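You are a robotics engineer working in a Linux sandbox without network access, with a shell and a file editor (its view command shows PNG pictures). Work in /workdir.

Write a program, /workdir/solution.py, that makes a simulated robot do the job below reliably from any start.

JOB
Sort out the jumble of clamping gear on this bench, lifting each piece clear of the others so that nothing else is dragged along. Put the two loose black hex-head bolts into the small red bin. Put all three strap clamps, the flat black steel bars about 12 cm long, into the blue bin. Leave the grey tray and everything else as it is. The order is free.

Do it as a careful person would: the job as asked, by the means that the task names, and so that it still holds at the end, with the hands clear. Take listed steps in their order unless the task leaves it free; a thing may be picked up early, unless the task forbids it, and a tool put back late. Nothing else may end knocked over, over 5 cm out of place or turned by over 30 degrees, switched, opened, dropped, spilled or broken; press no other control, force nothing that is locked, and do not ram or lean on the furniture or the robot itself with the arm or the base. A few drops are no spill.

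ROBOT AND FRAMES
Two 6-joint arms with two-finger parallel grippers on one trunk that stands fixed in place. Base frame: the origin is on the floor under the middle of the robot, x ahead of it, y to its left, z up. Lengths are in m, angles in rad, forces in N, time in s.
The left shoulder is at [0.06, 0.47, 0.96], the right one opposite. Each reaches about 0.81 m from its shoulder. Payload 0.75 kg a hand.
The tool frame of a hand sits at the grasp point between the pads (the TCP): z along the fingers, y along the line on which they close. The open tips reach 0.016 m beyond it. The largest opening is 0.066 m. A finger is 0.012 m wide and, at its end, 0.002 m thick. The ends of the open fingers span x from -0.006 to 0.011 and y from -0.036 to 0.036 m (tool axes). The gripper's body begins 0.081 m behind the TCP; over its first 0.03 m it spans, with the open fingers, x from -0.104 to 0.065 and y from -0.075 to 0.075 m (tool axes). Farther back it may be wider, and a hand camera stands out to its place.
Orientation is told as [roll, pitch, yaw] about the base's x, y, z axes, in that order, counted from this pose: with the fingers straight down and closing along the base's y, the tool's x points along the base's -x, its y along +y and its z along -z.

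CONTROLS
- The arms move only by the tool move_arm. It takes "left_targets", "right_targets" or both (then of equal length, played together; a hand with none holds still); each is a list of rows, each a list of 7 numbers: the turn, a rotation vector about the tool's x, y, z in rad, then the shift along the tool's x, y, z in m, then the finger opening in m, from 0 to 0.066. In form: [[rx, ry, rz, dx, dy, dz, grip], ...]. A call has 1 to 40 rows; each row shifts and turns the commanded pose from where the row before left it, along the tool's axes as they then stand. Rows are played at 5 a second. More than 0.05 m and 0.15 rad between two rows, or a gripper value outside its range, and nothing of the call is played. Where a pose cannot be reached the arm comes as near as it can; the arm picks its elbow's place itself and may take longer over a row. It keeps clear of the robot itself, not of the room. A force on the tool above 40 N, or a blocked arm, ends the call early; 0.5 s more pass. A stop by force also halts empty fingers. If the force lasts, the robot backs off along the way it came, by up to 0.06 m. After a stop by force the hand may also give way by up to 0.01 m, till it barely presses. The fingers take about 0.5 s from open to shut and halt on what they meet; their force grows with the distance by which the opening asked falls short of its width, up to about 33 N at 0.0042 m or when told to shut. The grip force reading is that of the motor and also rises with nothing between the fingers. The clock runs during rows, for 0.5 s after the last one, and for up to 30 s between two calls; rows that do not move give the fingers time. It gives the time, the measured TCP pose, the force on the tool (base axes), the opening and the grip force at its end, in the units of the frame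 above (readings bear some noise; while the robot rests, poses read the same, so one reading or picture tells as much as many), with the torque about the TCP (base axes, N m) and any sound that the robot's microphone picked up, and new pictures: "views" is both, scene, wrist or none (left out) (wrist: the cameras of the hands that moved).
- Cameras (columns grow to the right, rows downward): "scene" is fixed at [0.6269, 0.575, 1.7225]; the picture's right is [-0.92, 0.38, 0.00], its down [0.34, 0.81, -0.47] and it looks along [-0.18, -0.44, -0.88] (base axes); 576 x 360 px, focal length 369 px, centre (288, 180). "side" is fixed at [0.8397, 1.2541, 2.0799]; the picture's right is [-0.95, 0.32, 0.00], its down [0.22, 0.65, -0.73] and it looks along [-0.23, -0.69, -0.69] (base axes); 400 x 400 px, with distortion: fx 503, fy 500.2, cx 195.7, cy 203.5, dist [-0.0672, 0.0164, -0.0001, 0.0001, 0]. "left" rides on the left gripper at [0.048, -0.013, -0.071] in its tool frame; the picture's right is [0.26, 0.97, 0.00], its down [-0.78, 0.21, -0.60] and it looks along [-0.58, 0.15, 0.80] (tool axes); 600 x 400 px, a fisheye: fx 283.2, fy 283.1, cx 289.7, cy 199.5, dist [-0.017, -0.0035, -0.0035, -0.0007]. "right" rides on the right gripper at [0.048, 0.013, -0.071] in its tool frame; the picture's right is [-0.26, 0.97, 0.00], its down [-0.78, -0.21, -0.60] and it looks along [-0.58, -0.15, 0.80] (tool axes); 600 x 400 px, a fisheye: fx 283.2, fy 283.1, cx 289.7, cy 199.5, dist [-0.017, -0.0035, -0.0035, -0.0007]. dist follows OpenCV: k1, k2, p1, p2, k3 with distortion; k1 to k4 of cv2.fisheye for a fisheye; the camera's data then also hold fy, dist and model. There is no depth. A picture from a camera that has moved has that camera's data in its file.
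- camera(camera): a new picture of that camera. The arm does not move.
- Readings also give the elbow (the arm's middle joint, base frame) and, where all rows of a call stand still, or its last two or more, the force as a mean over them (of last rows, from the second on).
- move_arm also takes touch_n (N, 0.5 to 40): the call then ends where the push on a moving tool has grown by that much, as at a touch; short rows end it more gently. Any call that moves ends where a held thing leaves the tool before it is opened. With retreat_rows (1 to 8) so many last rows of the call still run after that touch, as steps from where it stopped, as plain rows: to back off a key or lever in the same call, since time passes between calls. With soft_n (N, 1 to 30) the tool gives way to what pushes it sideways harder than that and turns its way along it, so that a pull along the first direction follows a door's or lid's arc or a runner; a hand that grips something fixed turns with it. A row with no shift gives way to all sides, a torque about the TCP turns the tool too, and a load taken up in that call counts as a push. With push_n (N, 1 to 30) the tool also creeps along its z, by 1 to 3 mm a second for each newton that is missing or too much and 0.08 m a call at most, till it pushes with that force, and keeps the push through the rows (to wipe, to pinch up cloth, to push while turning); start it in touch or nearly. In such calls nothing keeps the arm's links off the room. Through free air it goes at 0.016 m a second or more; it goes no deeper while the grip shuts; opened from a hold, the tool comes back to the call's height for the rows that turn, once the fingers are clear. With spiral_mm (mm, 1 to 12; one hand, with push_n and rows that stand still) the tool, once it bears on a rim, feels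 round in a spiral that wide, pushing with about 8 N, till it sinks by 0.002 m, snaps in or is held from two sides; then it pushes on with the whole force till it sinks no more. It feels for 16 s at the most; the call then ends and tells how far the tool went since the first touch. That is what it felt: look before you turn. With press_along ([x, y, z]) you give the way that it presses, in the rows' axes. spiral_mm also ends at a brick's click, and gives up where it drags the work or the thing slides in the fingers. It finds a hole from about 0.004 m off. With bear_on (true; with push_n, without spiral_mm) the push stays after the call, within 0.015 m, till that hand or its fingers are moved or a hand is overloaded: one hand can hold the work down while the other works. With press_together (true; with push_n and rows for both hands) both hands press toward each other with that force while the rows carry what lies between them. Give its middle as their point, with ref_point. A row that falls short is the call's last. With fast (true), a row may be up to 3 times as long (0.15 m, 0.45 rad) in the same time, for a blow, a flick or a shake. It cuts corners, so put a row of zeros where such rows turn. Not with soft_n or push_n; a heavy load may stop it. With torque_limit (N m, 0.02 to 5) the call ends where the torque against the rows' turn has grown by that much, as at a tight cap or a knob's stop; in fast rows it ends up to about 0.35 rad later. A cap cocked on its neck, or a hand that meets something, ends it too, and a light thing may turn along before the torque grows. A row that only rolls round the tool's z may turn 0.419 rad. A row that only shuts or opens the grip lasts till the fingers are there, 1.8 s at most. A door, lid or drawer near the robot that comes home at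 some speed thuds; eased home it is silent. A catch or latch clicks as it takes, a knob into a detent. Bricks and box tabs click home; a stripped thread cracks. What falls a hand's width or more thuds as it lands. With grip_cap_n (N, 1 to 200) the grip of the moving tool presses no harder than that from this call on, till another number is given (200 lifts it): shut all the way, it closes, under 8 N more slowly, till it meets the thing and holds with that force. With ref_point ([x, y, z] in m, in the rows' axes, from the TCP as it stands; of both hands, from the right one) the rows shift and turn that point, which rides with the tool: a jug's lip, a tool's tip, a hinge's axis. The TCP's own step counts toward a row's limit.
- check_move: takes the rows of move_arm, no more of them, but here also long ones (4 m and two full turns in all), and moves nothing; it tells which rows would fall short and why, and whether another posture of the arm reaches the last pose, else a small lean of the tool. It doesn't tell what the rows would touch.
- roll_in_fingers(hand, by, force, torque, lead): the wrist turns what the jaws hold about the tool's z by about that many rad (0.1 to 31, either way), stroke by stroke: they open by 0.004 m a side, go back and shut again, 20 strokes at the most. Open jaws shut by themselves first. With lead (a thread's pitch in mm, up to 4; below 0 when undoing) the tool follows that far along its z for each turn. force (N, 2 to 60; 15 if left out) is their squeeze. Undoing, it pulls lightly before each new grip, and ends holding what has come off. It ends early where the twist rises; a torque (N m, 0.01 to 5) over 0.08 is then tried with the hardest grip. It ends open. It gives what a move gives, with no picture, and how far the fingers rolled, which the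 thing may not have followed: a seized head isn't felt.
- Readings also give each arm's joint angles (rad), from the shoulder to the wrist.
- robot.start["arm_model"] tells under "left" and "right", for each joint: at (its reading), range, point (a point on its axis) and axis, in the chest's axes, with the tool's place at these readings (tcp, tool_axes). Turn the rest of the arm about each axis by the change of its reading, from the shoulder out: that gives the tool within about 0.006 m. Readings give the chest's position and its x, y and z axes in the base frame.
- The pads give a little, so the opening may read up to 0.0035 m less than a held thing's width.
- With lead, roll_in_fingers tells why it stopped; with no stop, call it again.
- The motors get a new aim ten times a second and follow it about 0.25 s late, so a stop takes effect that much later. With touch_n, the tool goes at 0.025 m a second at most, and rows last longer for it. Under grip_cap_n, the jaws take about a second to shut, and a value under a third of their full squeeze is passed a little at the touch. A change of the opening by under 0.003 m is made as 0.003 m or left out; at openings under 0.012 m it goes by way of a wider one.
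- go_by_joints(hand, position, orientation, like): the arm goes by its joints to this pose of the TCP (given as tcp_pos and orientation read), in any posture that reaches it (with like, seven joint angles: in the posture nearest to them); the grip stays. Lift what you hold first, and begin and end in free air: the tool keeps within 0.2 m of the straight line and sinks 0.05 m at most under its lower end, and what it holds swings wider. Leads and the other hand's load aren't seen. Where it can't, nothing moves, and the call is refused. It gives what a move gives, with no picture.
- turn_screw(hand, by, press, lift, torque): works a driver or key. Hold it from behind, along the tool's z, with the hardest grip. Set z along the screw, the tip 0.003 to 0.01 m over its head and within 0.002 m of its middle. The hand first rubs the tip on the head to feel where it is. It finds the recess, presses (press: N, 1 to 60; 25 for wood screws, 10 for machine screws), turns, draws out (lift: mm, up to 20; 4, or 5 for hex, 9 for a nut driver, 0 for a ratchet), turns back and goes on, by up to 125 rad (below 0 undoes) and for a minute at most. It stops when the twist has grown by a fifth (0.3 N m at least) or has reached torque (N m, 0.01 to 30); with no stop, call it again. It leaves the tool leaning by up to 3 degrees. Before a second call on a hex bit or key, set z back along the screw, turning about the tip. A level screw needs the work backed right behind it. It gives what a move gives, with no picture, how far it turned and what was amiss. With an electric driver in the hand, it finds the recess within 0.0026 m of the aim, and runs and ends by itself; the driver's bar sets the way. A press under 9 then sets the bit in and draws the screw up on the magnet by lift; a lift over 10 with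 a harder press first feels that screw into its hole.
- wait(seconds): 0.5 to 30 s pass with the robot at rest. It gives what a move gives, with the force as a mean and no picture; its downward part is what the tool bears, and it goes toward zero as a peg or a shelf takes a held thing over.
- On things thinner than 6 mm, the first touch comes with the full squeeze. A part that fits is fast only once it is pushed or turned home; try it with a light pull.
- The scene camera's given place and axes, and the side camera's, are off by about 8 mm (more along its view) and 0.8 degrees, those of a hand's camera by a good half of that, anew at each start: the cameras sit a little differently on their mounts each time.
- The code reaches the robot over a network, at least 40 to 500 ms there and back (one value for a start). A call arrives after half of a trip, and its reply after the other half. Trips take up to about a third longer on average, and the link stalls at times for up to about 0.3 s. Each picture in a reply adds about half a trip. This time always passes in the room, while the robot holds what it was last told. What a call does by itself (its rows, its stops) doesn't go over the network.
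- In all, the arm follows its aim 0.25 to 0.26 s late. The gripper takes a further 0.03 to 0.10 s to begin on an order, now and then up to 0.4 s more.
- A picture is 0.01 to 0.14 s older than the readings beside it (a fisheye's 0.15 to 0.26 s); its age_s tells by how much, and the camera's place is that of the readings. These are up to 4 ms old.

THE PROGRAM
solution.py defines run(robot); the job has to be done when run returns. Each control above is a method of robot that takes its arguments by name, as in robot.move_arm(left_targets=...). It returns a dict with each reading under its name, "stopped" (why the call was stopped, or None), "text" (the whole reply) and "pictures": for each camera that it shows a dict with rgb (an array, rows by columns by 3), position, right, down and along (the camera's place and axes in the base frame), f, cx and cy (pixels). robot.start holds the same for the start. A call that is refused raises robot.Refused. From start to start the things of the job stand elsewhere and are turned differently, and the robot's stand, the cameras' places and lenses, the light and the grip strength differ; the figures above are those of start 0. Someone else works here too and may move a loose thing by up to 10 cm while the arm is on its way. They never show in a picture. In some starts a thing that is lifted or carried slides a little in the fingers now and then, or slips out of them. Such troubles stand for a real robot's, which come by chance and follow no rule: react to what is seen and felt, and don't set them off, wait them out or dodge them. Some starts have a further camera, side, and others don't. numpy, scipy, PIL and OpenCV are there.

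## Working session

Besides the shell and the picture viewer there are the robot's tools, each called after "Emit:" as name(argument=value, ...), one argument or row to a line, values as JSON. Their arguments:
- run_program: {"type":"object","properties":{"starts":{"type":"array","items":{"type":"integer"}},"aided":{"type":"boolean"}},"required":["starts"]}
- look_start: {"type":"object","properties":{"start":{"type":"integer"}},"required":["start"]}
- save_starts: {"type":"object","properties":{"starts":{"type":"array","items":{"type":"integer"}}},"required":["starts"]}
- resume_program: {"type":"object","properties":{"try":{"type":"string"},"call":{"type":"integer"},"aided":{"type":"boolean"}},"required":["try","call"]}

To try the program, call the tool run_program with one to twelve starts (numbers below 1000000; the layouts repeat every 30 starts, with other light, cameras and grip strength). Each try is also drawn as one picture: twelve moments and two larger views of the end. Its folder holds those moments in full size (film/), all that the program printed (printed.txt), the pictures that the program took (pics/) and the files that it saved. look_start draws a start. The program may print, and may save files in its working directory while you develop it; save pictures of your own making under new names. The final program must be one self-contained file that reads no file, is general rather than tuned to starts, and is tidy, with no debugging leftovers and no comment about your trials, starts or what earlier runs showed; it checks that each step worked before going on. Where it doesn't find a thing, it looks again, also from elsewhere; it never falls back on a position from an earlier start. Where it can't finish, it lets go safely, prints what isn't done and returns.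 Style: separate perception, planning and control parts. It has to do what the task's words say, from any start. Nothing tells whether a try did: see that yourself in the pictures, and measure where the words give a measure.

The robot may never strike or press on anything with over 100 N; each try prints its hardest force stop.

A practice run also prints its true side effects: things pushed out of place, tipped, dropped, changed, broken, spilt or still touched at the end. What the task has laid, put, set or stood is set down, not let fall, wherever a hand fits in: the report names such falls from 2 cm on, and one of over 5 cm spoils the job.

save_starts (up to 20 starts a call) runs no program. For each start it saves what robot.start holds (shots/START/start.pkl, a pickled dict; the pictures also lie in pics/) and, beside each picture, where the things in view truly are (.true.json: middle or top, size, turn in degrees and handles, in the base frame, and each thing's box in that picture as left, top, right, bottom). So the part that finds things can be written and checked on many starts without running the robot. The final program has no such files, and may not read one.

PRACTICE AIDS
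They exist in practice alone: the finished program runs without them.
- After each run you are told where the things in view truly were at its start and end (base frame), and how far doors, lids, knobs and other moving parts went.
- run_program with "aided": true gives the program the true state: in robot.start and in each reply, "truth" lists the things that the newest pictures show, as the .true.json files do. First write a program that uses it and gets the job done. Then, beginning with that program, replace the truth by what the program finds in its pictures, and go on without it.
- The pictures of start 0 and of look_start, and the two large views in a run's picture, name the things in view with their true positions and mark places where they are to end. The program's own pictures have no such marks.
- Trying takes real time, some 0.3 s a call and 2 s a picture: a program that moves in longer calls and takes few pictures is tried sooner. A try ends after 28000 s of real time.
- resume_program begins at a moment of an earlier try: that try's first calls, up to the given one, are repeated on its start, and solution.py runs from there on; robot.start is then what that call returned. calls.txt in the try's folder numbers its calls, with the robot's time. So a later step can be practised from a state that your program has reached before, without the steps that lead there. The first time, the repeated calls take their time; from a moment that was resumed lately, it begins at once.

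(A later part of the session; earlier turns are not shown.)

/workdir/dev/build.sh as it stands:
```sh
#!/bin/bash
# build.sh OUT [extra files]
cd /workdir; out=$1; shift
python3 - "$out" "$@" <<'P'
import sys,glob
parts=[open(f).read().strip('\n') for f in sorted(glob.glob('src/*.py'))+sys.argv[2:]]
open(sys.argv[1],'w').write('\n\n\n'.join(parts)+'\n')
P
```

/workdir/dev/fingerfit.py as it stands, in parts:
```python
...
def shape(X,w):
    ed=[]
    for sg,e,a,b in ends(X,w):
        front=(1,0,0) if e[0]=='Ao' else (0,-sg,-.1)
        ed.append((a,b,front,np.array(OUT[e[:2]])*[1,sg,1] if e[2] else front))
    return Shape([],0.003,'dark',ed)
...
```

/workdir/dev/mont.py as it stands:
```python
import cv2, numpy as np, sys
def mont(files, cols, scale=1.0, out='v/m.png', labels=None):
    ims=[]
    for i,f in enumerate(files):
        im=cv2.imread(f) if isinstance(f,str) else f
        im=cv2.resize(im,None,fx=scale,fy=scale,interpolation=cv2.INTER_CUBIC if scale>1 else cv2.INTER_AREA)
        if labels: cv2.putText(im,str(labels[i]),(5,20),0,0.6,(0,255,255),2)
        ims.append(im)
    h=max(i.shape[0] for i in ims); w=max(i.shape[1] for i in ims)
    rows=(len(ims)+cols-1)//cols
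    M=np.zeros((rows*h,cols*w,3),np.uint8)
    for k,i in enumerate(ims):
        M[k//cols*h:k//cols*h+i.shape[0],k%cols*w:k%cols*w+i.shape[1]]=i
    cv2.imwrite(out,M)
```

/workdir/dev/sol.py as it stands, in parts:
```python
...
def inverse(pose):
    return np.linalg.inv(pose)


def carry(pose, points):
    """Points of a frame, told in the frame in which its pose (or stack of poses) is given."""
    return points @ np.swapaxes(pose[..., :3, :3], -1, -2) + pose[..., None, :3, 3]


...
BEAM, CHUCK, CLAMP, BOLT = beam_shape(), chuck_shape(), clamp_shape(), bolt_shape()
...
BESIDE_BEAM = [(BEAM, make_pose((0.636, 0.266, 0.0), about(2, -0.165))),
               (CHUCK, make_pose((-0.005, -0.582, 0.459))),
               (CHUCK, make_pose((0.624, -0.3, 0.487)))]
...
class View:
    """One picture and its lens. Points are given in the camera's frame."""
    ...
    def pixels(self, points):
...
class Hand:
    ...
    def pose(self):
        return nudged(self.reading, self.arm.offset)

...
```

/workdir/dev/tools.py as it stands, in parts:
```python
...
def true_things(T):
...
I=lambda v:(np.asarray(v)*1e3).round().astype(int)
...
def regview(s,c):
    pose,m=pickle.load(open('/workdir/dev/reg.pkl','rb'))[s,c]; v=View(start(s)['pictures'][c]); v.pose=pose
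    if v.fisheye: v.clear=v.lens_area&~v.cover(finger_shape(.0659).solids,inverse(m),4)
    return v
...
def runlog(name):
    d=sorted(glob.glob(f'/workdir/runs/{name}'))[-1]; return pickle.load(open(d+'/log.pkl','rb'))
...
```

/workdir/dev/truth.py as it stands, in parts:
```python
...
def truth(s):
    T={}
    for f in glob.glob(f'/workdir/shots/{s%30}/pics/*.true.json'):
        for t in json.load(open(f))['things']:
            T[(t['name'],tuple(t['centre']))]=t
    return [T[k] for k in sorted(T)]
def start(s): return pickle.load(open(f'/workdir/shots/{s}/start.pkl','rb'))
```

```bash
cd /workdir && rm -rf dev/src_021 && cp -r src dev/src_021 && dev/build.sh solution.py dev/logw.py && python3 -c "import solution" && cat dev/logw.py | head -60
```

```text
import pickle,time,traceback
LOG=[]; CALLS=[]; OUT=open('out.txt','w'); JOB=[]
def P(*a): print(*a,file=OUT,flush=True)
I=lambda v:(np.asarray(v)*1e3).round().astype(int)
class Tap:
    def __init__(s,r): s.r=r; s.start=r.start; s.Refused=r.Refused; CALLS.append(('start',None,r.start)); s.truth=r.start.get('truth')
    def camera(s,**k): x=s.r.camera(**k); CALLS.append(('camera',k,x)); s.truth=x.get('truth'); return x
    def move_arm(s,**k): x=s.r.move_arm(**k); CALLS.append(('move',k,x)); return x
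_f=Hand.follow
def follow(s,path,pace=BRISK,may_touch=False):
    q0=s.joints
    try: m=_f(s,path,pace,may_touch)
    except Setback as e: P('  STOP',len(CALLS)-1,e,s.joints.round(2),'dq',I(path[-1]-q0)); raise
    P('   ',s.side[0],'c%d t%.0f'%(len(CALLS)-1,s.t),'q',I(s.joints[:3]),'e',I(s.joints-path[-1]),'mm',I(m),'F',s.F,'w',s.width); return m
Hand.follow=follow
_t=Hand.take_readings
def tr(s,r): _t(s,r); s.F=round(np.linalg.norm(r[s.side+'_contact_force'])); s.t=r['t']
Hand.take_readings=tr
def short(sc,t): return (t.name[:4] if t in sc.fixtures else t.name[0]+str(sc.pieces.index(t)))
def where(p): return '%s %d'%(I(p[:3,3]),np.degrees(np.arctan2(p[1,0],p[0,0])))+('' if p[2,2]>.99 else ' z%s'%p[2,:3].round(2))
_l=Worker.look
def look(s):
    h=s.hand; sc=s.scene; before=h.load and h.load.pose; t0=time.time(); prior=[t.pose for t in sc.fixtures+sc.pieces]; cov=sc.estimate.covariance.copy(); off=s.camera.offset; last=s.camera.reading
    _l(s); v=s.camera.view
    P('  look',len(LOG),'c%d'%(len(CALLS)-1),I(h.pose[:3,3]),I(s.arm.offset),' '.join('%s:%.2f'%(short(sc,t),x) for t in sc.known() for x in [sc.support(t,v)] if x<1),'%.1fs'%(time.time()-t0))
    LOG.append(dict(call=len(CALLS)-1,pose=h.pose,mount=s.camera.mount,width=h.width,reading=h.reading,side=h.side,load=h.load and (h.load.piece.name,h.load.pose),load0=before,things=[(t.name,t.pose) for t in sc.known()],prior=prior,cov=cov,off=off,last=last))
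Worker.look=look
def wrap(cls,name,show):
    f=getattr(cls,name)
    def g(s,*a,**k):
        m=show(s,*a,**k)
        if m is not None: P(name.upper(),m)
        try: return f(s,*a,**k)
        except Setback as e:
            if cls is Job: P('SETBACK',e)
            raise
    setattr(cls,name,g)
for n in ('survey','unload','seek','pick','recover','withdraw'): wrap(Job,n,lambda s,*a:None)
wrap(Scene,'lose',lambda s,t:short(s,t))
wrap(Scene,'place',lambda s,t,p:None if getattr(s,'quiet',0) else short(s,t)+' '+where(p))
wrap(Worker,'take',lambda s,p,g:'%s %s cost %.1f %s lean %s'%(short(s.scene,p),where(p.pose),g.cost,I([g.opening,g.depth,g.ease_out]),(p.pose@g.pose)[2,:2].round(2)))
wrap(Worker,'deliver',lambda s,t,n:t.name)
wrap(Worker,'face',lambda s,sp,e:I(sp.mean(0)))
_ff=Scene.find_fixtures
def ff(s):
    s.quiet=1; t0=time.time(); _ff(s); s.quiet=0; P('FIXTURES',[t.pose is not None and where(t.pose) for t in s.fixtures],'%.0fs'%(time.time()-t0))
Scene.find_fixtures=ff
_c=Search.candidates
def cand(s,spots,*a):
    f=_c(s,spots,*a)
    if not getattr(JOB[0].scene,'quiet',0): P('      cand',len(s.views),'; '.join('%.2f %s'%(a,where(p)) for a,p in f[:4]))
    return f
Search.candidates=cand
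_pc=plan_carry
def plan_carry(arm,start,load,*a,**k):
    r=_pc(arm,start,load,*a,**k)
    if JOB[0].active.hand.load: P('      carry',r and '%.1f to %s'%(r[0],where(arm.tool_pose(r[2][-1])@load.pose)))
    return r
def run(robot):
    t0=time.time()
```

Emit:
run_program(
  starts=[129,95,106,110,111,113],
  aided=true,
)

```text
start 129: the program ran to its end; ended at 374 s after 146 calls; force stops 0; side effects: tap2 holder was pushed out of place; picture: runs/021_start129/film.png
truly, at the start (base frame, m): long hex bolt middle [0.425, -0.035, 0.791], turned -120.0 degrees; reject bin middle [0.406, -0.198, 0.806], turned -116.0 degrees; long hex bolt middle [0.488, -0.03, 0.791], turned -70.0 degrees; strap clamp middle [0.474, 0.147, 0.799], turned 180.0 degrees; parts bin middle [0.617, 0.336, 0.812], turned -129.0 degrees; strap clamp middle [0.425, 0.074, 0.799], turned -90.0 degrees; strap clamp middle [0.488, 0.074, 0.799], turned -90.0 degrees; first bench front tapping arm lower bar middle [0.343, 0.05, 1.335], turned to -0.0 degrees (shut 9.0, open -56.0); first bench front tapping arm gas spring rod middle [0.504, 0.034, 1.283], turned to -0.0 degrees (shut -80.0, open 80.0); empty tap holder middle [0.04, 0.199, 1.273], turned -180.0 degrees; first bench front tapping arm gas spring middle [0.413, 0.079, 1.385], slid to -0.0 (shut -0.12, open 0.12); first bench front tapping arm chuck middle [0.04, 0.199, 1.31], turned to -0.0 degrees (shut 0.0, open 360.0); report tray middle [0.455, 0.04, 0.793], turned -90.0 degrees; first bench front tapping arm upper bar middle [0.347, 0.049, 1.431], turned to -0.0 degrees (shut -61.0, open 14.0); first bench front tapping arm elbow middle [0.559, -0.055, 1.24], turned to -0.0 degrees (shut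 -64.0, open 236.0); empty tap holder middle [0.445, 0.44, 0.813], turned 180.0 degrees
truly, at the end (base frame, m): long hex bolt middle [0.434, -0.206, 0.792], turned -118.0 degrees; reject bin middle [0.406, -0.198, 0.806], turned -116.0 degrees; long hex bolt middle [0.39, -0.186, 0.792], turned -96.0 degrees; strap clamp middle [0.641, 0.326, 0.799], turned -117.0 degrees; parts bin middle [0.617, 0.336, 0.812], turned -129.0 degrees; strap clamp middle [0.57, 0.373, 0.799], turned -109.0 degrees; strap clamp middle [0.597, 0.346, 0.799], turned -111.0 degrees; empty tap holder middle [0.445, 0.44, 0.813], turned 180.0 degrees; first bench rear tapping arm housing middle [0.647, -0.499, 1.095], turned to -6.6 degrees (shut -110.0, open 110.0); setting block middle [0.675, -0.29, 0.802], turned -132.0 degrees; shop rag middle [0.667, -0.159, 0.789], its own corners [[0.706, -0.09, 0.787], [0.62, -0.142, 0.777], [0.695, -0.23, 0.777], [0.611, -0.147, 0.777]], 40% lying open; first bench front tapping arm housing middle [0.707, 0.195, 1.095], turned to 0.0 degrees (shut -110.0, open 110.0); first bench rear tapping arm power switch middle [0.758, -0.39, 1.19], turned to 0.0 degrees (shut 0.0, open 90.0); report tray middle [0.456, 0.042, 0.793], turned -90.0 degrees; first bench rear tapping arm gas spring rod middle [0.393, -0.606, 1.285], turned to -0.0 degrees (shut -80.0, open 80.0); first bench front tapping arm power switch middle [0.783, 0.33, 1.19], turned to 0.0 degrees (shut 0.0, open 90.0)
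truly, parts that move: first bench front tapping arm lower bar turns from 9 (shut) to -56 (open) degrees: -0 at the start, -0 to -0 on the way, -0 at the end; first bench front tapping arm gas spring rod turns from -80 (shut) to 80 (open) degrees: -0 at the start, -0 to -0 on the way, -0 at the end; first bench front tapping arm gas spring slides from -120 (shut) to 120 (open) mm: -0 at the start, -0 to -0 on the way, -0 at the end; first bench front tapping arm chuck turns from 0 (shut) to 360 (open) degrees: -0 at the start, -0 to -0 on the way, -0 at the end; first bench front tapping arm upper bar turns from -61 (shut) to 14 (open) degrees: -0 at the start, -0 to -0 on the way, -0 at the end; first bench front tapping arm elbow turns from -64 (shut) to 236 (open) degrees: -0 at the start, -0 to -0 on the way, -0 at the end; first bench front tapping arm housing turns from -110 (shut) to 110 (open) degrees: 0 at the start, 0 to 0 on the way, 0 at the end; first bench left drawer slides from 0 (shut) to 380 (open) mm: 0 at the start, 0 to 0 on the way, 0 at the end
Setback: the strap clamp is not where it was seen before

start 95: the program ran to its end; ended at 447 s after 134 calls; force stops 0; side effects: strap clamp was let fall 2 cm into its place; picture: runs/021_start95/film.png
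truly, at the start (base frame, m): long hex bolt middle [0.275, -0.035, 0.791], turned -120.0 degrees; reject bin middle [0.348, -0.196, 0.806], turned 114.0 degrees; long hex bolt middle [0.338, -0.03, 0.791], turned -70.0 degrees; strap clamp middle [0.324, 0.147, 0.799], turned 180.0 degrees; parts bin middle [0.598, 0.275, 0.812], turned -86.0 degrees; strap clamp middle [0.275, 0.074, 0.799], turned -90.0 degrees; strap clamp middle [0.338, 0.074, 0.799], turned -90.0 degrees; first bench rear tapping arm housing middle [0.52, -0.52, 1.095], turned to 0.0 degrees (shut -110.0, open 110.0); first bench front tapping arm housing middle [0.557, 0.195, 1.095], turned to 0.0 degrees (shut -110.0, open 110.0); empty tap holder middle [0.295, 0.44, 0.813], turned 180.0 degrees; first bench front tapping arm gas spring rod middle [0.354, 0.034, 1.283], turned to -0.0 degrees (shut -80.0, open 80.0); first bench front tapping arm power switch middle [0.633, 0.33, 1.19], turned to 0.0 degrees (shut 0.0, open 90.0); report tray middle [0.305, 0.04, 0.793], turned -90.0 degrees; first bench rear tapping arm power switch middle [0.618, -0.399, 1.19], turned to 0.0 degrees (shut 0.0, open 90.0); setting block middle [0.525, -0.29, 0.802], turned -132.0 degrees; first bench front tapping arm lower bar middle [0.193, 0.05, 1.335], turned to -0.0 degrees (shut 9.0, open -56.0)
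truly, at the end (base frame, m): long hex bolt middle [0.328, -0.202, 0.792], turned 126.0 degrees; reject bin middle [0.346, -0.196, 0.806], turned 115.0 degrees; long hex bolt middle [0.373, -0.188, 0.792], turned -46.0 degrees; strap clamp middle [0.543, 0.267, 0.799], turned 114.0 degrees; parts bin middle [0.594, 0.274, 0.812], turned -85.0 degrees; strap clamp middle [0.616, 0.276, 0.799], turned -69.0 degrees; strap clamp middle [0.579, 0.273, 0.799], turned -81.0 degrees; setting block middle [0.525, -0.29, 0.802], turned -132.0 degrees; shop rag middle [0.517, -0.159, 0.789], its own corners [[0.556, -0.09, 0.787], [0.47, -0.142, 0.777], [0.545, -0.23, 0.777], [0.461, -0.147, 0.777]], 40% lying open; empty tap holder middle [0.295, 0.44, 0.813], turned 180.0 degrees; first bench rear tapping arm housing middle [0.52, -0.52, 1.095], turned to 0.0 degrees (shut -110.0, open 110.0); adjustable wrench middle [0.637, -0.127, 0.784], turned -140.0 degrees; first bench rear tapping arm power switch middle [0.618, -0.399, 1.19], turned to 0.0 degrees (shut 0.0, open 90.0); first bench front tapping arm power switch middle [0.633, 0.33, 1.19], turned to 0.0 degrees (shut 0.0, open 90.0); first bench front tapping arm housing middle [0.557, 0.195, 1.095], turned to 0.0 degrees (shut -110.0, open 110.0); shop rag middle [0.517, 0.049, 0.787], its own corners [[0.565, 0.082, 0.777], [0.485, 0.039, 0.777], [0.42, 0.01, 0.777], [0.592, 0.0, 0.777]], 49% lying open
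truly, parts that move: first bench rear tapping arm housing turns from -110 (shut) to 110 (open) degrees: 0 at the start, 0 to 0 on the way, 0 at the end; first bench front tapping arm housing turns from -110 (shut) to 110 (open) degrees: 0 at the start, 0 to 0 on the way, 0 at the end; first bench front tapping arm gas spring rod turns from -80 (shut) to 80 (open) degrees: -0 at the start, -0 to -0 on the way, -0 at the end; first bench front tapping arm power switch turns from 0 (shut) to 90 (open) degrees: 0 at the start, 0 to 0 on the way, 0 at the end; first bench rear tapping arm power switch turns from 0 (shut) to 90 (open) degrees: 0 at the start, 0 to 0 on the way, 0 at the end; first bench front tapping arm lower bar turns from 9 (shut) to -56 (open) degrees: -0 at the start, -0 to -0 on the way, -0 at the end; first bench front tapping arm elbow turns from -64 (shut) to 236 (open) degrees: -0 at the start, -0 to -0 on the way, -0 at the end; first bench right drawer slides from 0 (shut) to 380 (open) mm: 0 at the start, 0 to 0 on the way, 0 at the end

start 106: the program ran to its end; ended at 365 s after 140 calls; force stops 0; side effects: none; picture: runs/021_start106/film.png
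truly, at the start (base frame, m): long hex bolt middle [0.425, -0.085, 0.791], turned -120.0 degrees; reject bin middle [0.428, -0.376, 0.806], turned 116.0 degrees; long hex bolt middle [0.488, -0.08, 0.791], turned -70.0 degrees; strap clamp middle [0.474, 0.097, 0.799], turned 180.0 degrees; parts bin middle [0.648, 0.325, 0.812], turned 80.0 degrees; strap clamp middle [0.425, 0.024, 0.799], turned -90.0 degrees; strap clamp middle [0.488, 0.024, 0.799], turned -90.0 degrees; first bench front tapping arm lower bar middle [0.343, 0.0, 1.335], turned to -0.0 degrees (shut 9.0, open -56.0); report tray middle [0.455, -0.01, 0.793], turned -90.0 degrees; first bench front tapping arm elbow middle [0.559, -0.105, 1.24], turned to -0.0 degrees (shut -64.0, open 236.0); empty tap holder middle [0.04, 0.149, 1.273], turned -180.0 degrees; first bench front tapping arm gas spring rod middle [0.504, -0.016, 1.283], turned to -0.0 degrees (shut -80.0, open 80.0); first bench front tapping arm gas spring middle [0.413, 0.029, 1.385], slid to -0.0 (shut -0.12, open 0.12); first bench front tapping arm chuck middle [0.04, 0.149, 1.31], turned to -0.0 degrees (shut 0.0, open 360.0); first bench front tapping arm upper bar middle [0.347, -0.001, 1.431], turned to -0.0 degrees (shut -61.0, open 14.0); empty tap holder middle [0.445, 0.39, 0.813], turned 180.0 degrees
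truly, at the end (base frame, m): long hex bolt middle [0.448, -0.364, 0.792], turned -65.0 degrees; reject bin middle [0.427, -0.377, 0.806], turned 117.0 degrees; long hex bolt middle [0.407, -0.386, 0.792], turned -50.0 degrees; strap clamp middle [0.675, 0.316, 0.799], turned 99.0 degrees; parts bin middle [0.648, 0.325, 0.812], turned 80.0 degrees; strap clamp middle [0.592, 0.329, 0.799], turned -91.0 degrees; strap clamp middle [0.626, 0.326, 0.799], turned -82.0 degrees; empty tap holder middle [0.445, 0.39, 0.813], turned 180.0 degrees; setting block middle [0.675, -0.34, 0.802], turned -132.0 degrees; first bench rear tapping arm housing middle [0.67, -0.57, 1.095], turned to 0.0 degrees (shut -110.0, open 110.0); shop rag middle [0.667, -0.209, 0.789], its own corners [[0.706, -0.14, 0.787], [0.62, -0.192, 0.777], [0.695, -0.28, 0.777], [0.611, -0.197, 0.777]], 40% lying open; first bench right drawer middle [0.5, -0.216, 0.602], slid to 0.0 (shut 0.0, open 0.38); first bench front tapping arm housing middle [0.707, 0.145, 1.095], turned to 0.0 degrees (shut -110.0, open 110.0); first bench left drawer middle [0.5, 0.216, 0.602], slid to 0.0 (shut 0.0, open 0.38); first bench rear tapping arm power switch middle [0.768, -0.449, 1.19], turned to 0.0 degrees (shut 0.0, open 90.0); adjustable wrench middle [0.787, -0.177, 0.784], turned -140.0 degrees
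truly, parts that move: first bench front tapping arm lower bar turns from 9 (shut) to -56 (open) degrees: -0 at the start, -0 to -0 on the way, -0 at the end; first bench front tapping arm elbow turns from -64 (shut) to 236 (open) degrees: -0 at the start, -0 to -0 on the way, -0 at the end; first bench front tapping arm gas spring rod turns from -80 (shut) to 80 (open) degrees: -0 at the start, -0 to -0 on the way, -0 at the end; first bench front tapping arm gas spring slides from -120 (shut) to 120 (open) mm: -0 at the start, -0 to -0 on the way, -0 at the end; first bench front tapping arm chuck turns from 0 (shut) to 360 (open) degrees: -0 at the start, -0 to -0 on the way, -0 at the end; first bench front tapping arm upper bar turns from -61 (shut) to 14 (open) degrees: -0 at the start, -0 to -0 on the way, -0 at the end; first bench rear tapping arm housing turns from -110 (shut) to 110 (open) degrees: 0 at the start, 0 to 0 on the way, 0 at the end; first bench front tapping arm housing turns from -110 (shut) to 110 (open) degrees: 0 at the start, 0 to 0 on the way, 0 at the end

start 110: the program ran to its end; ended at 420 s after 152 calls; force stops 0; side effects: none; picture: runs/021_start110/film.png
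truly, at the start (base frame, m): long hex bolt middle [0.425, -0.085, 0.791], turned -120.0 degrees; reject bin middle [0.417, -0.258, 0.806], turned 19.0 degrees; long hex bolt middle [0.488, -0.08, 0.791], turned -70.0 degrees; strap clamp middle [0.474, 0.097, 0.799], turned 180.0 degrees; parts bin middle [0.588, 0.293, 0.812], turned -3.0 degrees; strap clamp middle [0.425, 0.024, 0.799], turned -90.0 degrees; strap clamp middle [0.488, 0.024, 0.799], turned -90.0 degrees; empty tap holder middle [0.04, 0.148, 1.273], turned 180.0 degrees; first bench front tapping arm lower bar middle [0.343, 0.0, 1.335], turned to -0.0 degrees (shut 9.0, open -56.0); report tray middle [0.455, -0.01, 0.793], turned -90.0 degrees; first bench front tapping arm chuck middle [0.04, 0.148, 1.31], turned to -0.0 degrees (shut 0.0, open 360.0); first bench front tapping arm elbow middle [0.559, -0.105, 1.24], turned to -0.0 degrees (shut -64.0, open 236.0); first bench front tapping arm gas spring rod middle [0.504, -0.016, 1.283], turned to -0.0 degrees (shut -80.0, open 80.0); first bench front tapping arm gas spring middle [0.413, 0.029, 1.385], slid to -0.0 (shut -0.12, open 0.12); first bench front tapping arm upper bar middle [0.347, -0.001, 1.431], turned to -0.0 degrees (shut -61.0, open 14.0); shop rag middle [0.667, -0.001, 0.787], its own corners [[0.715, 0.032, 0.777], [0.635, -0.011, 0.777], [0.57, -0.04, 0.777], [0.742, -0.05, 0.777]], 49% lying open
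truly, at the end (base frame, m): long hex bolt middle [0.409, -0.234, 0.791], turned -161.0 degrees; reject bin middle [0.417, -0.258, 0.806], turned 19.0 degrees; long hex bolt middle [0.42, -0.278, 0.791], turned -140.0 degrees; strap clamp middle [0.552, 0.323, 0.799], turned -93.0 degrees; parts bin middle [0.587, 0.293, 0.812], turned -3.0 degrees; strap clamp middle [0.635, 0.32, 0.799], turned -92.0 degrees; strap clamp middle [0.589, 0.261, 0.799], turned -97.0 degrees; empty tap holder middle [0.445, 0.39, 0.813], turned 180.0 degrees; setting block middle [0.675, -0.34, 0.802], turned -132.0 degrees; first bench rear tapping arm housing middle [0.67, -0.57, 1.095], turned to 0.0 degrees (shut -110.0, open 110.0); shop rag middle [0.667, -0.209, 0.789], its own corners [[0.706, -0.14, 0.787], [0.62, -0.193, 0.777], [0.695, -0.281, 0.777], [0.611, -0.198, 0.777]], 40% lying open; first bench front tapping arm housing middle [0.707, 0.145, 1.095], turned to 0.0 degrees (shut -110.0, open 110.0); first bench rear tapping arm power switch middle [0.767, -0.45, 1.19], turned to 0.0 degrees (shut 0.0, open 90.0); adjustable wrench middle [0.787, -0.177, 0.784], turned -140.0 degrees; report tray middle [0.457, -0.011, 0.793], turned -90.0 degrees; first bench front tapping arm power switch middle [0.783, 0.28, 1.19], turned to 0.0 degrees (shut 0.0, open 90.0)
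truly, parts that move: first bench front tapping arm lower bar turns from 9 (shut) to -56 (open) degrees: -0 at the start, -0 to -0 on the way, -0 at the end; first bench front tapping arm chuck turns from 0 (shut) to 360 (open) degrees: -0 at the start, -0 to -0 on the way, -0 at the end; first bench front tapping arm elbow turns from -64 (shut) to 236 (open) degrees: -0 at the start, -0 to -0 on the way, -0 at the end; first bench front tapping arm gas spring rod turns from -80 (shut) to 80 (open) degrees: -0 at the start, -0 to -0 on the way, -0 at the end; first bench front tapping arm gas spring slides from -120 (shut) to 120 (open) mm: -0 at the start, -0 to -0 on the way, -0 at the end; first bench front tapping arm upper bar turns from -61 (shut) to 14 (open) degrees: -0 at the start, -0 to -0 on the way, -0 at the end; first bench rear tapping arm housing turns from -110 (shut) to 110 (open) degrees: 0 at the start, 0 to 0 on the way, 0 at the end; first bench front tapping arm housing turns from -110 (shut) to 110 (open) degrees: 0 at the start, 0 to 0 on the way, 0 at the end
Setback: the strap clamp slipped out

start 111: the program ran to its end; ended at 363 s after 133 calls; force stops 0; side effects: none; picture: runs/021_start111/film.png
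truly, at the start (base frame, m): long hex bolt middle [0.425, -0.085, 0.791], turned -120.0 degrees; reject bin middle [0.399, -0.297, 0.806], turned -148.0 degrees; long hex bolt middle [0.488, -0.08, 0.791], turned -70.0 degrees; strap clamp middle [0.474, 0.097, 0.799], turned 180.0 degrees; parts bin middle [0.597, 0.337, 0.812], turned 87.0 degrees; strap clamp middle [0.425, 0.024, 0.799], turned -90.0 degrees; strap clamp middle [0.488, 0.024, 0.799], turned -90.0 degrees; first bench front tapping arm lower bar middle [0.343, 0.0, 1.335], turned to -0.0 degrees (shut 9.0, open -56.0); empty tap holder middle [0.445, 0.39, 0.813], turned 180.0 degrees; first bench front tapping arm gas spring rod middle [0.504, -0.016, 1.283], turned to -0.0 degrees (shut -80.0, open 80.0); first bench front tapping arm elbow middle [0.559, -0.105, 1.24], turned to -0.0 degrees (shut -64.0, open 236.0); report tray middle [0.455, -0.01, 0.793], turned -90.0 degrees; first bench front tapping arm housing middle [0.707, 0.145, 1.095], turned to 0.0 degrees (shut -110.0, open 110.0); first bench front tapping arm gas spring middle [0.413, 0.029, 1.385], slid to -0.0 (shut -0.12, open 0.12); first bench front tapping arm upper bar middle [0.347, -0.001, 1.431], turned to -0.0 degrees (shut -61.0, open 14.0); empty tap holder middle [0.04, 0.148, 1.273], turned 180.0 degrees
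truly, at the end (base frame, m): long hex bolt middle [0.391, -0.274, 0.792], turned -129.0 degrees; reject bin middle [0.401, -0.296, 0.806], turned -148.0 degrees; long hex bolt middle [0.409, -0.311, 0.792], turned -149.0 degrees; strap clamp middle [0.579, 0.337, 0.799], turned -84.0 degrees; parts bin middle [0.597, 0.337, 0.812], turned 87.0 degrees; strap clamp middle [0.619, 0.331, 0.799], turned -76.0 degrees; strap clamp middle [0.665, 0.327, 0.799], turned -74.0 degrees; empty tap holder middle [0.445, 0.39, 0.813], turned 180.0 degrees; setting block middle [0.675, -0.34, 0.802], turned -132.0 degrees; first bench rear tapping arm housing middle [0.67, -0.57, 1.095], turned to 0.0 degrees (shut -110.0, open 110.0); shop rag middle [0.667, -0.209, 0.789], its own corners [[0.706, -0.14, 0.787], [0.62, -0.193, 0.777], [0.695, -0.281, 0.777], [0.611, -0.198, 0.777]], 40% lying open; first bench right drawer middle [0.5, -0.216, 0.602], slid to 0.0 (shut 0.0, open 0.38); first bench front tapping arm housing middle [0.707, 0.145, 1.095], turned to 0.0 degrees (shut -110.0, open 110.0); first bench left drawer middle [0.5, 0.216, 0.602], slid to 0.0 (shut 0.0, open 0.38); adjustable wrench middle [0.787, -0.177, 0.784], turned -140.0 degrees; first bench front tapping arm power switch middle [0.783, 0.28, 1.19], turned to 0.0 degrees (shut 0.0, open 90.0)
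truly, parts that move: first bench front tapping arm lower bar turns from 9 (shut) to -56 (open) degrees: -0 at the start, -0 to -0 on the way, -0 at the end; first bench front tapping arm gas spring rod turns from -80 (shut) to 80 (open) degrees: -0 at the start, -0 to -0 on the way, -0 at the end; first bench front tapping arm elbow turns from -64 (shut) to 236 (open) degrees: -0 at the start, -0 to -0 on the way, -0 at the end; first bench front tapping arm housing turns from -110 (shut) to 110 (open) degrees: 0 at the start, 0 to 0 on the way, 0 at the end; first bench front tapping arm gas spring slides from -120 (shut) to 120 (open) mm: -0 at the start, -0 to -0 on the way, -0 at the end; first bench front tapping arm upper bar turns from -61 (shut) to 14 (open) degrees: -0 at the start, -0 to -0 on the way, -0 at the end; first bench rear tapping arm housing turns from -110 (shut) to 110 (open) degrees: 0 at the start, 0 to 0 on the way, 0 at the end; first bench right drawer slides from 0 (shut) to 380 (open) mm: 0 at the start, 0 to 0 on the way, 0 at the end

start 113: the program ran to its end; ended at 536 s after 176 calls; force stops 4, the hardest at 40 N; side effects: none; picture: runs/021_start113/film.png
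truly, at the start (base frame, m): long hex bolt middle [0.425, -0.135, 0.791], turned -120.0 degrees; reject bin middle [0.418, -0.419, 0.806], turned 126.0 degrees; long hex bolt middle [0.488, -0.13, 0.791], turned -70.0 degrees; strap clamp middle [0.474, 0.047, 0.799], turned 180.0 degrees; parts bin middle [0.655, 0.259, 0.812], turned 2.0 degrees; strap clamp middle [0.425, -0.026, 0.799], turned -90.0 degrees; strap clamp middle [0.488, -0.026, 0.799], turned -90.0 degrees; first bench front tapping arm lower bar middle [0.343, -0.05, 1.335], turned to -0.0 degrees (shut 9.0, open -56.0); empty tap holder middle [0.04, 0.098, 1.273], turned 180.0 degrees; first bench front tapping arm chuck middle [0.04, 0.098, 1.31], turned to -0.0 degrees (shut 0.0, open 360.0); first bench front tapping arm gas spring rod middle [0.504, -0.066, 1.283], turned to -0.0 degrees (shut -80.0, open 80.0); first bench front tapping arm gas spring middle [0.413, -0.021, 1.385], slid to -0.0 (shut -0.12, open 0.12); first bench front tapping arm elbow middle [0.559, -0.155, 1.24], turned to -0.0 degrees (shut -64.0, open 236.0); report tray middle [0.455, -0.06, 0.793], turned -90.0 degrees; first bench front tapping arm upper bar middle [0.346, -0.051, 1.431], turned to -0.0 degrees (shut -61.0, open 14.0); empty tap holder middle [0.445, 0.34, 0.813], turned 180.0 degrees
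truly, at the end (base frame, m): long hex bolt middle [0.441, -0.405, 0.792], turned -64.0 degrees; reject bin middle [0.418, -0.419, 0.806], turned 126.0 degrees; long hex bolt middle [0.397, -0.432, 0.792], turned -54.0 degrees; strap clamp middle [0.612, 0.249, 0.799], turned -79.0 degrees; parts bin middle [0.653, 0.258, 0.812], turned 3.0 degrees; strap clamp middle [0.657, 0.256, 0.799], turned -66.0 degrees; strap clamp middle [0.698, 0.286, 0.799], turned -76.0 degrees; empty tap holder middle [0.445, 0.34, 0.813], turned 180.0 degrees; setting block middle [0.675, -0.39, 0.802], turned -132.0 degrees; shop rag middle [0.667, -0.259, 0.789], its own corners [[0.706, -0.19, 0.787], [0.62, -0.243, 0.777], [0.695, -0.331, 0.777], [0.611, -0.248, 0.777]], 40% lying open; first bench rear tapping arm housing middle [0.67, -0.62, 1.095], turned to 0.0 degrees (shut -110.0, open 110.0); first bench right drawer middle [0.5, -0.266, 0.602], slid to 0.0 (shut 0.0, open 0.38); report tray middle [0.455, -0.06, 0.793], turned -90.0 degrees; adjustable wrench middle [0.787, -0.227, 0.784], turned -140.0 degrees; first bench front tapping arm elbow middle [0.559, -0.155, 1.24], turned to -0.0 degrees (shut -64.0, open 236.0); first bench rear tapping arm power switch middle [0.767, -0.5, 1.19], turned to 0.0 degrees (shut 0.0, open 90.0)
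truly, parts that move: first bench front tapping arm lower bar turns from 9 (shut) to -56 (open) degrees: -0 at the start, -0 to -0 on the way, -0 at the end; first bench front tapping arm chuck turns from 0 (shut) to 360 (open) degrees: -0 at the start, -0 to -0 on the way, -0 at the end; first bench front tapping arm gas spring rod turns from -80 (shut) to 80 (open) degrees: -0 at the start, -0 to -0 on the way, -0 at the end; first bench front tapping arm gas spring slides from -120 (shut) to 120 (open) mm: -0 at the start, -0 to -0 on the way, -0 at the end; first bench front tapping arm elbow turns from -64 (shut) to 236 (open) degrees: -0 at the start, -0 to -0 on the way, -0 at the end; first bench front tapping arm upper bar turns from -61 (shut) to 14 (open) degrees: -0 at the start, -0 to -0 on the way, -0 at the end; first bench rear tapping arm housing turns from -110 (shut) to 110 (open) degrees: 0 at the start, 0 to 0 on the way, 0 at the end; first bench left drawer slides from 0 (shut) to 380 (open) mm: 0 at the start, 0 to 0 on the way, 0 at the end
Setback: the strap clamp slipped out
Setback: stopped in row 4 (left hand): the force on the tool passed its limit at 40 N (the readings are from after the stop); the commanded pose is now the measured one
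Setback: the way down into the blue bin is blocked
```

```bash
cd /workdir; head -30 runs/021_start129/out.txt | cut -c1-220; cd dev; export OMP_NUM_THREADS=1; python3 - <<'E'
from tools import *
L,C=runlog('021_start129')
for i,(k,a,r) in enumerate(C[:30]):
    T=r.get('truth') or []
    print(i,k,(list(a)[0],len(list(a.values())[0])) if k=='move' else a,[ (t['name'][-22:],I(t['centre'])) for t in T if 'rear' in t['name'] and ('housing' in t['name'] or 'chuck' in t['name'])], np.round(r.get('right_joint angles',[]),2), r.get('right_elbow'))
E
```

```text
FIXTURES ['[539 -89 776] -119', '[454  42 776] 89', '[615 338 776] 140', '[ 407 -193  776] 153'] 42s
    l c1 t23 q [-152  428 1494] e [-2  8 -6 -9  5  4] mm [ 0 -2 -2] F 7 w 0.066
    r c3 t39 q [1695  427 1513] e [-5  7 13 -2 -4 -6] mm [ 3 -3 -6] F 15 w 0.066
    r c4 t47 q [ 148  416 1477] e [ -2  -4 -23   8  17   2] mm [4 1 8] F 8 w 0.066
FACE [456  34 776]
    r c5 t54 q [904 849 894] e [ 1 17 -9 -1  5  4] mm [ 0  1 -7] F 21 w 0.066
  look 0 c6 [408 -19 920] [ -2   1   3  50  52 -42] tray:0.85 red :0.68 2.3s
FACE [456  34 776]
    r c7 t60 q [ 636  583 1324] e [ -2  -1   7 -11   5   2] mm [-1 -4 -3] F 4 w 0.066
  look 1 c8 [ 444 -118  942] [  0   0   6  59  43 -44] tapp:0.65 tray:0.73 2.1s
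      cand 2 0.65 [423  75 797] 89; 0.62 [486  74 796] 89; 0.57 [423  81 797] -88
      cand 2 0.70 [427 -26 790] -120; 0.68 [485 -20 790] -69; 0.54 [429 -27 790] -111; 0.54 [482 -22 790] -78
PLACE b4 [427 -26 790] -120
      cand 2 0.63 [486  74 796] 89; 0.58 [423  81 797] -88; 0.51 [487  80 797] -89
      cand 2 0.70 [485 -20 790] -69; 0.59 [484 -22 790] -64; 0.54 [483 -22 790] -80; 0.53 [488 -30 790] -67
PLACE b3 [485 -20 790] -69
      cand 2 0.66 [424  75 796] 90; 0.64 [486  74 796] 89; 0.58 [423  81 797] -88; 0.53 [487  80 797] -89
PLACE s2 [424  75 796] 90
      cand 2 0.64 [486  74 796] 89; 0.50 [477 151 797] -178
PLACE s1 [486  74 796] 89
      cand 2 0.57 [477 155 796] 177; 0.54 [477 150 796] -178
PLACE s0 [477 155 796] 177
    r c9 t94 q [ 299  428 1495] e [-1  8 -5 -1 -6 -5] mm [ 3  0 -2] F 17 w 0.066
TAKE s1 [486  74 796] 89 cost 0.3 [44 21  0] lean [-0.32  0.12]
    l c10 t98 q [-710  864 1014] e [ 3  2  2 -2 -4  4] mm [ 1  1 -1] F 6 w 0.066
  look 2 c11 [486  78 883] [  1   9   1 -10  47  29] tray:0.82 red :0.81 s1:0.73 s2:0.76 b3:0.82 2.6s
    l c12 t100 q [-715  906 1030] e [-2 -4  6  5 -8 -7] mm [0 0 1] F 7 w 0.0439
  look 3 c13 [485  74 856] [ 1  9  1 -9 46 29] tray:0.84 red :0.75 s1:0.72 s2:0.70 b3:0.81 2.4s
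    l c14 t103 q [-713  975 1053] e [-1 -1 -2  6  3 -7] mm [0 0 1] F 7 w 0.0439
LOSE s1
0 start None [] [ 0.   -0.9   0.    2.75 -0.    1.1   0.  ] [-0.1369, -0.4701, 1.194]
1 move ('left_targets', 17) [] [ 0.   -0.9   0.    2.75 -0.    1.1  -0.  ] [-0.1369, -0.4701, 1.194]
2 move ('right_targets', 40) [] [ 1.69 -0.83  0.    2.69 -0.01  1.11  0.  ] [0.0811, -0.6489, 1.2071]
3 move ('right_targets', 31) [] [ 1.7   0.23  0.    1.71 -0.    1.22 -0.  ] [0.044, -0.3441, 1.2379]
4 move ('right_targets', 36) [('ar tapping arm housing', array([ 647, -499, 1095]))] [0.15 0.22 0.   1.67 0.01 1.24 0.15] [0.1821, -0.4519, 1.24]
5 move ('right_targets', 30) [] [0.9  0.65 0.   1.09 0.02 1.17 0.36] [0.202, -0.2903, 1.162]
6 camera {'camera': 'right'} [] [] None
7 move ('right_targets', 20) [] [ 0.64  0.39  0.    1.52  0.36  0.92 -1.  ] [0.195, -0.3701, 1.215]
8 camera {'camera': 'right'} [] [] None
9 move ('right_targets', 17) [('ar tapping arm housing', array([ 647, -499, 1095]))] [0.3  0.23 0.   1.69 0.   1.22 0.3 ] [0.1809, -0.433, 1.2381]
10 move ('left_targets', 16) [('ar tapping arm housing', array([ 647, -499, 1095]))] [0.3  0.23 0.   1.69 0.   1.22 0.3 ] [0.1809, -0.433, 1.2381]
11 camera {'camera': 'left'} [('ar tapping arm housing', array([ 647, -499, 1095]))] [] None
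12 move ('left_targets', 5) [('ar tapping arm housing', array([ 647, -499, 1095]))] [0.3  0.23 0.   1.7  0.   1.22 0.3 ] [0.181, -0.4331, 1.2389]
13 camera {'camera': 'left'} [('ar tapping arm housing', array([ 647, -499, 1095]))] [] None
14 move ('left_targets', 8) [('ar tapping arm housing', array([ 647, -499, 1095]))] [0.3  0.23 0.   1.7  0.   1.22 0.3 ] [0.1799, -0.4332, 1.2389]
15 move ('left_targets', 3) [('ar tapping arm housing', array([ 647, -499, 1095]))] [0.3  0.23 0.   1.7  0.   1.22 0.3 ] [0.1799, -0.4332, 1.2389]
16 move ('left_targets', 9) [('ar tapping arm housing', array([ 647, -499, 1095]))] [0.3  0.23 0.   1.7  0.   1.22 0.3 ] [0.1799, -0.4332, 1.2389]
17 camera {'camera': 'left'} [('ar tapping arm housing', array([ 647, -499, 1095]))] [] None
18 move ('left_targets', 11) [('ar tapping arm housing', array([ 647, -499, 1095]))] [ 0.3   0.22  0.    1.7  -0.    1.22  0.3 ] [0.179, -0.434, 1.2391]
19 camera {'camera': 'left'} [('ar tapping arm housing', array([ 647, -499, 1095]))] [] None
20 move ('left_targets', 12) [('ar tapping arm housing', array([ 647, -499, 1095]))] [ 0.3   0.22  0.    1.7  -0.    1.22  0.3 ] [0.179, -0.434, 1.2391]
21 camera {'camera': 'left'} [('ar tapping arm housing', array([ 647, -499, 1095]))] [] None
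22 move ('left_targets', 11) [('ar tapping arm housing', array([ 647, -499, 1095]))] [ 0.3   0.22  0.    1.7  -0.    1.22  0.3 ] [0.179, -0.4341, 1.24]
23 move ('left_targets', 5) [('ar tapping arm housing', array([ 647, -499, 1095]))] [ 0.3   0.22  0.    1.7  -0.    1.22  0.3 ] [0.179, -0.4341, 1.24]
24 move ('left_targets', 2) [('ar tapping arm housing', array([ 647, -499, 1095]))] [ 0.3   0.22  0.    1.7  -0.    1.22  0.3 ] [0.179, -0.4341, 1.24]
25 move ('left_targets', 2) [('ar tapping arm housing', array([ 647, -499, 1095]))] [ 0.3   0.22  0.    1.7  -0.    1.22  0.3 ] [0.179, -0.4341, 1.24]
26 move ('left_targets', 3) [('ar tapping arm housing', array([ 647, -499, 1095]))] [ 0.3   0.22  0.    1.7  -0.    1.22  0.3 ] [0.178, -0.4339, 1.2399]
27 move ('left_targets', 2) [('ar tapping arm housing', array([ 647, -499, 1095]))] [ 0.3   0.22  0.    1.7  -0.    1.22  0.3 ] [0.178, -0.4339, 1.2399]
28 move ('left_targets', 3) [('ar tapping arm housing', array([ 647, -499, 1095]))] [ 0.3   0.22  0.    1.7  -0.    1.22  0.3 ] [0.178, -0.4339, 1.2399]
29 move ('left_targets', 8) [('ar tapping arm housing', array([ 647, -499, 1095]))] [ 0.3   0.22  0.    1.7  -0.    1.22  0.3 ] [0.178, -0.4339, 1.2399]
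```

View /workdir/runs/021_start129/film.png

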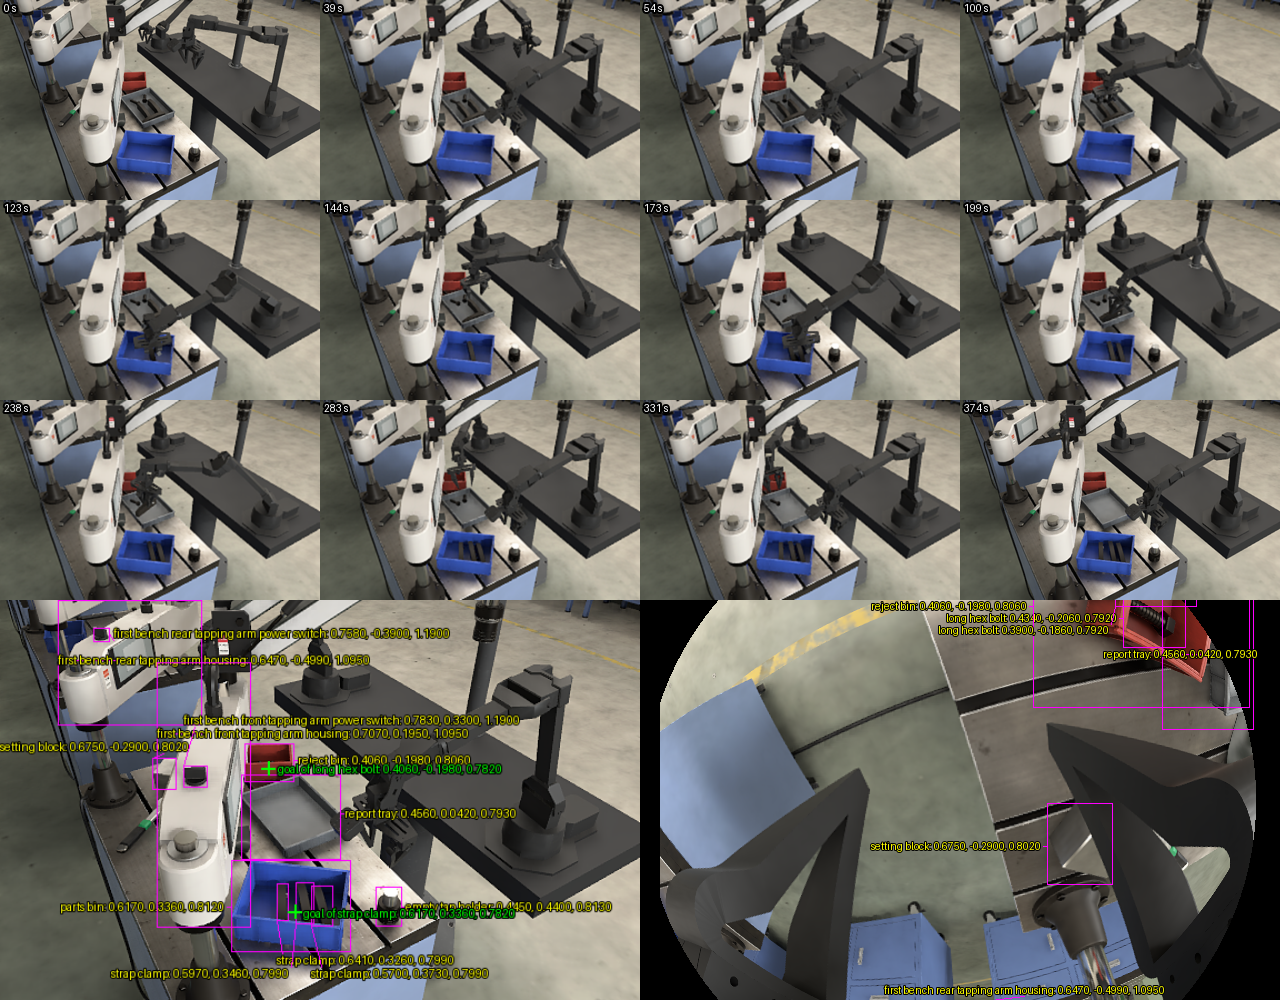

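```bash
cd /workdir/dev; export OMP_NUM_THREADS=1; python3 - <<'E'
from tools import *
import json
seen=set()
for f in sorted(glob.glob('/workdir/shots/*/pics/*.true.json')+glob.glob('/workdir/dev/shots/*/pics/*.true.json')):
    T=json.load(open(f)); T=T if isinstance(T,list) else T.get('things',T)
    s=int(f.split('/')[-3]); tray=next((t for t in truth(s) if 'tray' in t['name']),None)
    for t in T:
        if ('rear' in t['name'] or ('holder' in t['name'] and t['centre'][1]<-.2)) and tray:
            k=(t['name'],tuple(I(np.array(t['centre'])-[*tray['centre'][:2],0])//3))
            if k not in seen: seen.add(k); print(s,f.split('/')[-1],t['name'],I(np.array(t['centre'])-[*tray['centre'][:2],0]),t.get('size'),t.get('yaw'))
for n in ('021_start129','020_start99'):
    L,C=runlog(n); seen=set()
    for i,(k,a,r) in enumerate(C):
        for t in r.get('truth') or []:
            if ('rear' in t['name'] or ('holder' in t['name'] and t['centre'][1]<-.2)):
                k=(t['name'],tuple(I(t['centre'])//3))
                if k not in seen: seen.add(k); print(n,i,t['name'],I(t['centre']),t.get('size'))
E
ls ../runs/021_start129/film ../runs/021_start129/pics | head -30
```

```text
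35 000_left.true.json first bench rear tapping arm housing [ 215 -560 1095] None None
35 000_left.true.json first bench rear tapping arm elbow [  27 -783 1240] None None
5 000_left.true.json first bench rear tapping arm gas spring rod [ -26 -695 1285] None None
5 000_left.true.json first bench rear tapping arm power switch [ 313 -439 1190] None None
021_start129 4 first bench rear tapping arm housing [ 647 -499 1095] None
021_start129 4 first bench rear tapping arm power switch [ 758 -390 1190] None
021_start129 4 first bench rear tapping arm gas spring rod [ 393 -606 1285] None
020_start99 1 first bench rear tapping arm housing [ 716 -550 1095] None
020_start99 6 first bench rear tapping arm power switch [ 787 -412 1190] None
../runs/021_start129/film:
00_0s.png
01_39s.png
02_54s.png
03_100s.png
04_123s.png
05_144s.png
06_173s.png
07_199s.png
08_238s.png
09_283s.png
10_331s.png
11_374s.png

../runs/021_start129/pics:
000_left.json
000_left.png
000_right.json
000_right.png
000_scene.json
000_scene.png
000_side.json
000_side.png
011_right.json
011_right.png
014_right.json
014_right.png
018_left.json
018_left.png
021_left.json
```

```bash
cd /workdir/dev; export OMP_NUM_THREADS=1; python3 - <<'E'
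from tools import *
ims=[]
for s in (9,39,69):
    A=true_things(truth(s)); B=next(a for a in A if a.shape is BEAM)
    for c in start(s)['pictures']:
        v=regview(s,c) if s<70 else None
        p=carry(B.pose@BESIDE_BEAM[2][1],CHUCK.corners)
        px=v.pixels(carry(inverse(v.pose),p)); print(s,c,px.min(0).round(),px.max(0).round(), v.rgb.shape)
L,C=runlog('021_start129'); v=View(C[0][2]['pictures']['side'])
im=cv2.resize(v.rgb[...,::-1],None,fx=2,fy=2,interpolation=cv2.INTER_CUBIC)
for _,c in BESIDE_BEAM[1:]:
    for p in v.pixels(carry(inverse(v.pose)@B.pose@c,CHUCK.corners)): cv2.circle(im,tuple((p*2).astype(int)),1,(0,255,0),-1)
f=cv2.imread('/workdir/runs/021_start129/film/01_39s.png'); print(f.shape)
f=cv2.resize(f,None,fx=800/f.shape[0],fy=800/f.shape[0])
cv2.imwrite('/workdir/v/u1.png',np.hstack([im,f[:,300:]]))
E
```

```text
9 scene [ 256. -362.] [ 302. -127.] (360, 576, 3)
9 right [ 75. 492.] [308. 563.] (400, 600, 3)
9 left [-62. -10.] [ -7. 108.] (400, 600, 3)
9 side [ 209. -127.] [236. -19.] (400, 400, 3)
39 scene [ 221. -245.] [260. -77.] (360, 576, 3)
39 right [ 76. 493.] [298. 563.] (400, 600, 3)
39 left [-66.   8.] [-19. 126.] (400, 600, 3)
39 side [281. -71.] [314.  30.] (400, 400, 3)
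69 scene [ 330. -190.] [370. -40.] (360, 576, 3)
69 right [101. 510.] [318. 563.] (400, 600, 3)
69 left [-67.   1.] [-15. 128.] (400, 600, 3)
69 side [239. -58.] [266.  38.] (400, 400, 3)
(400, 640, 3)
```

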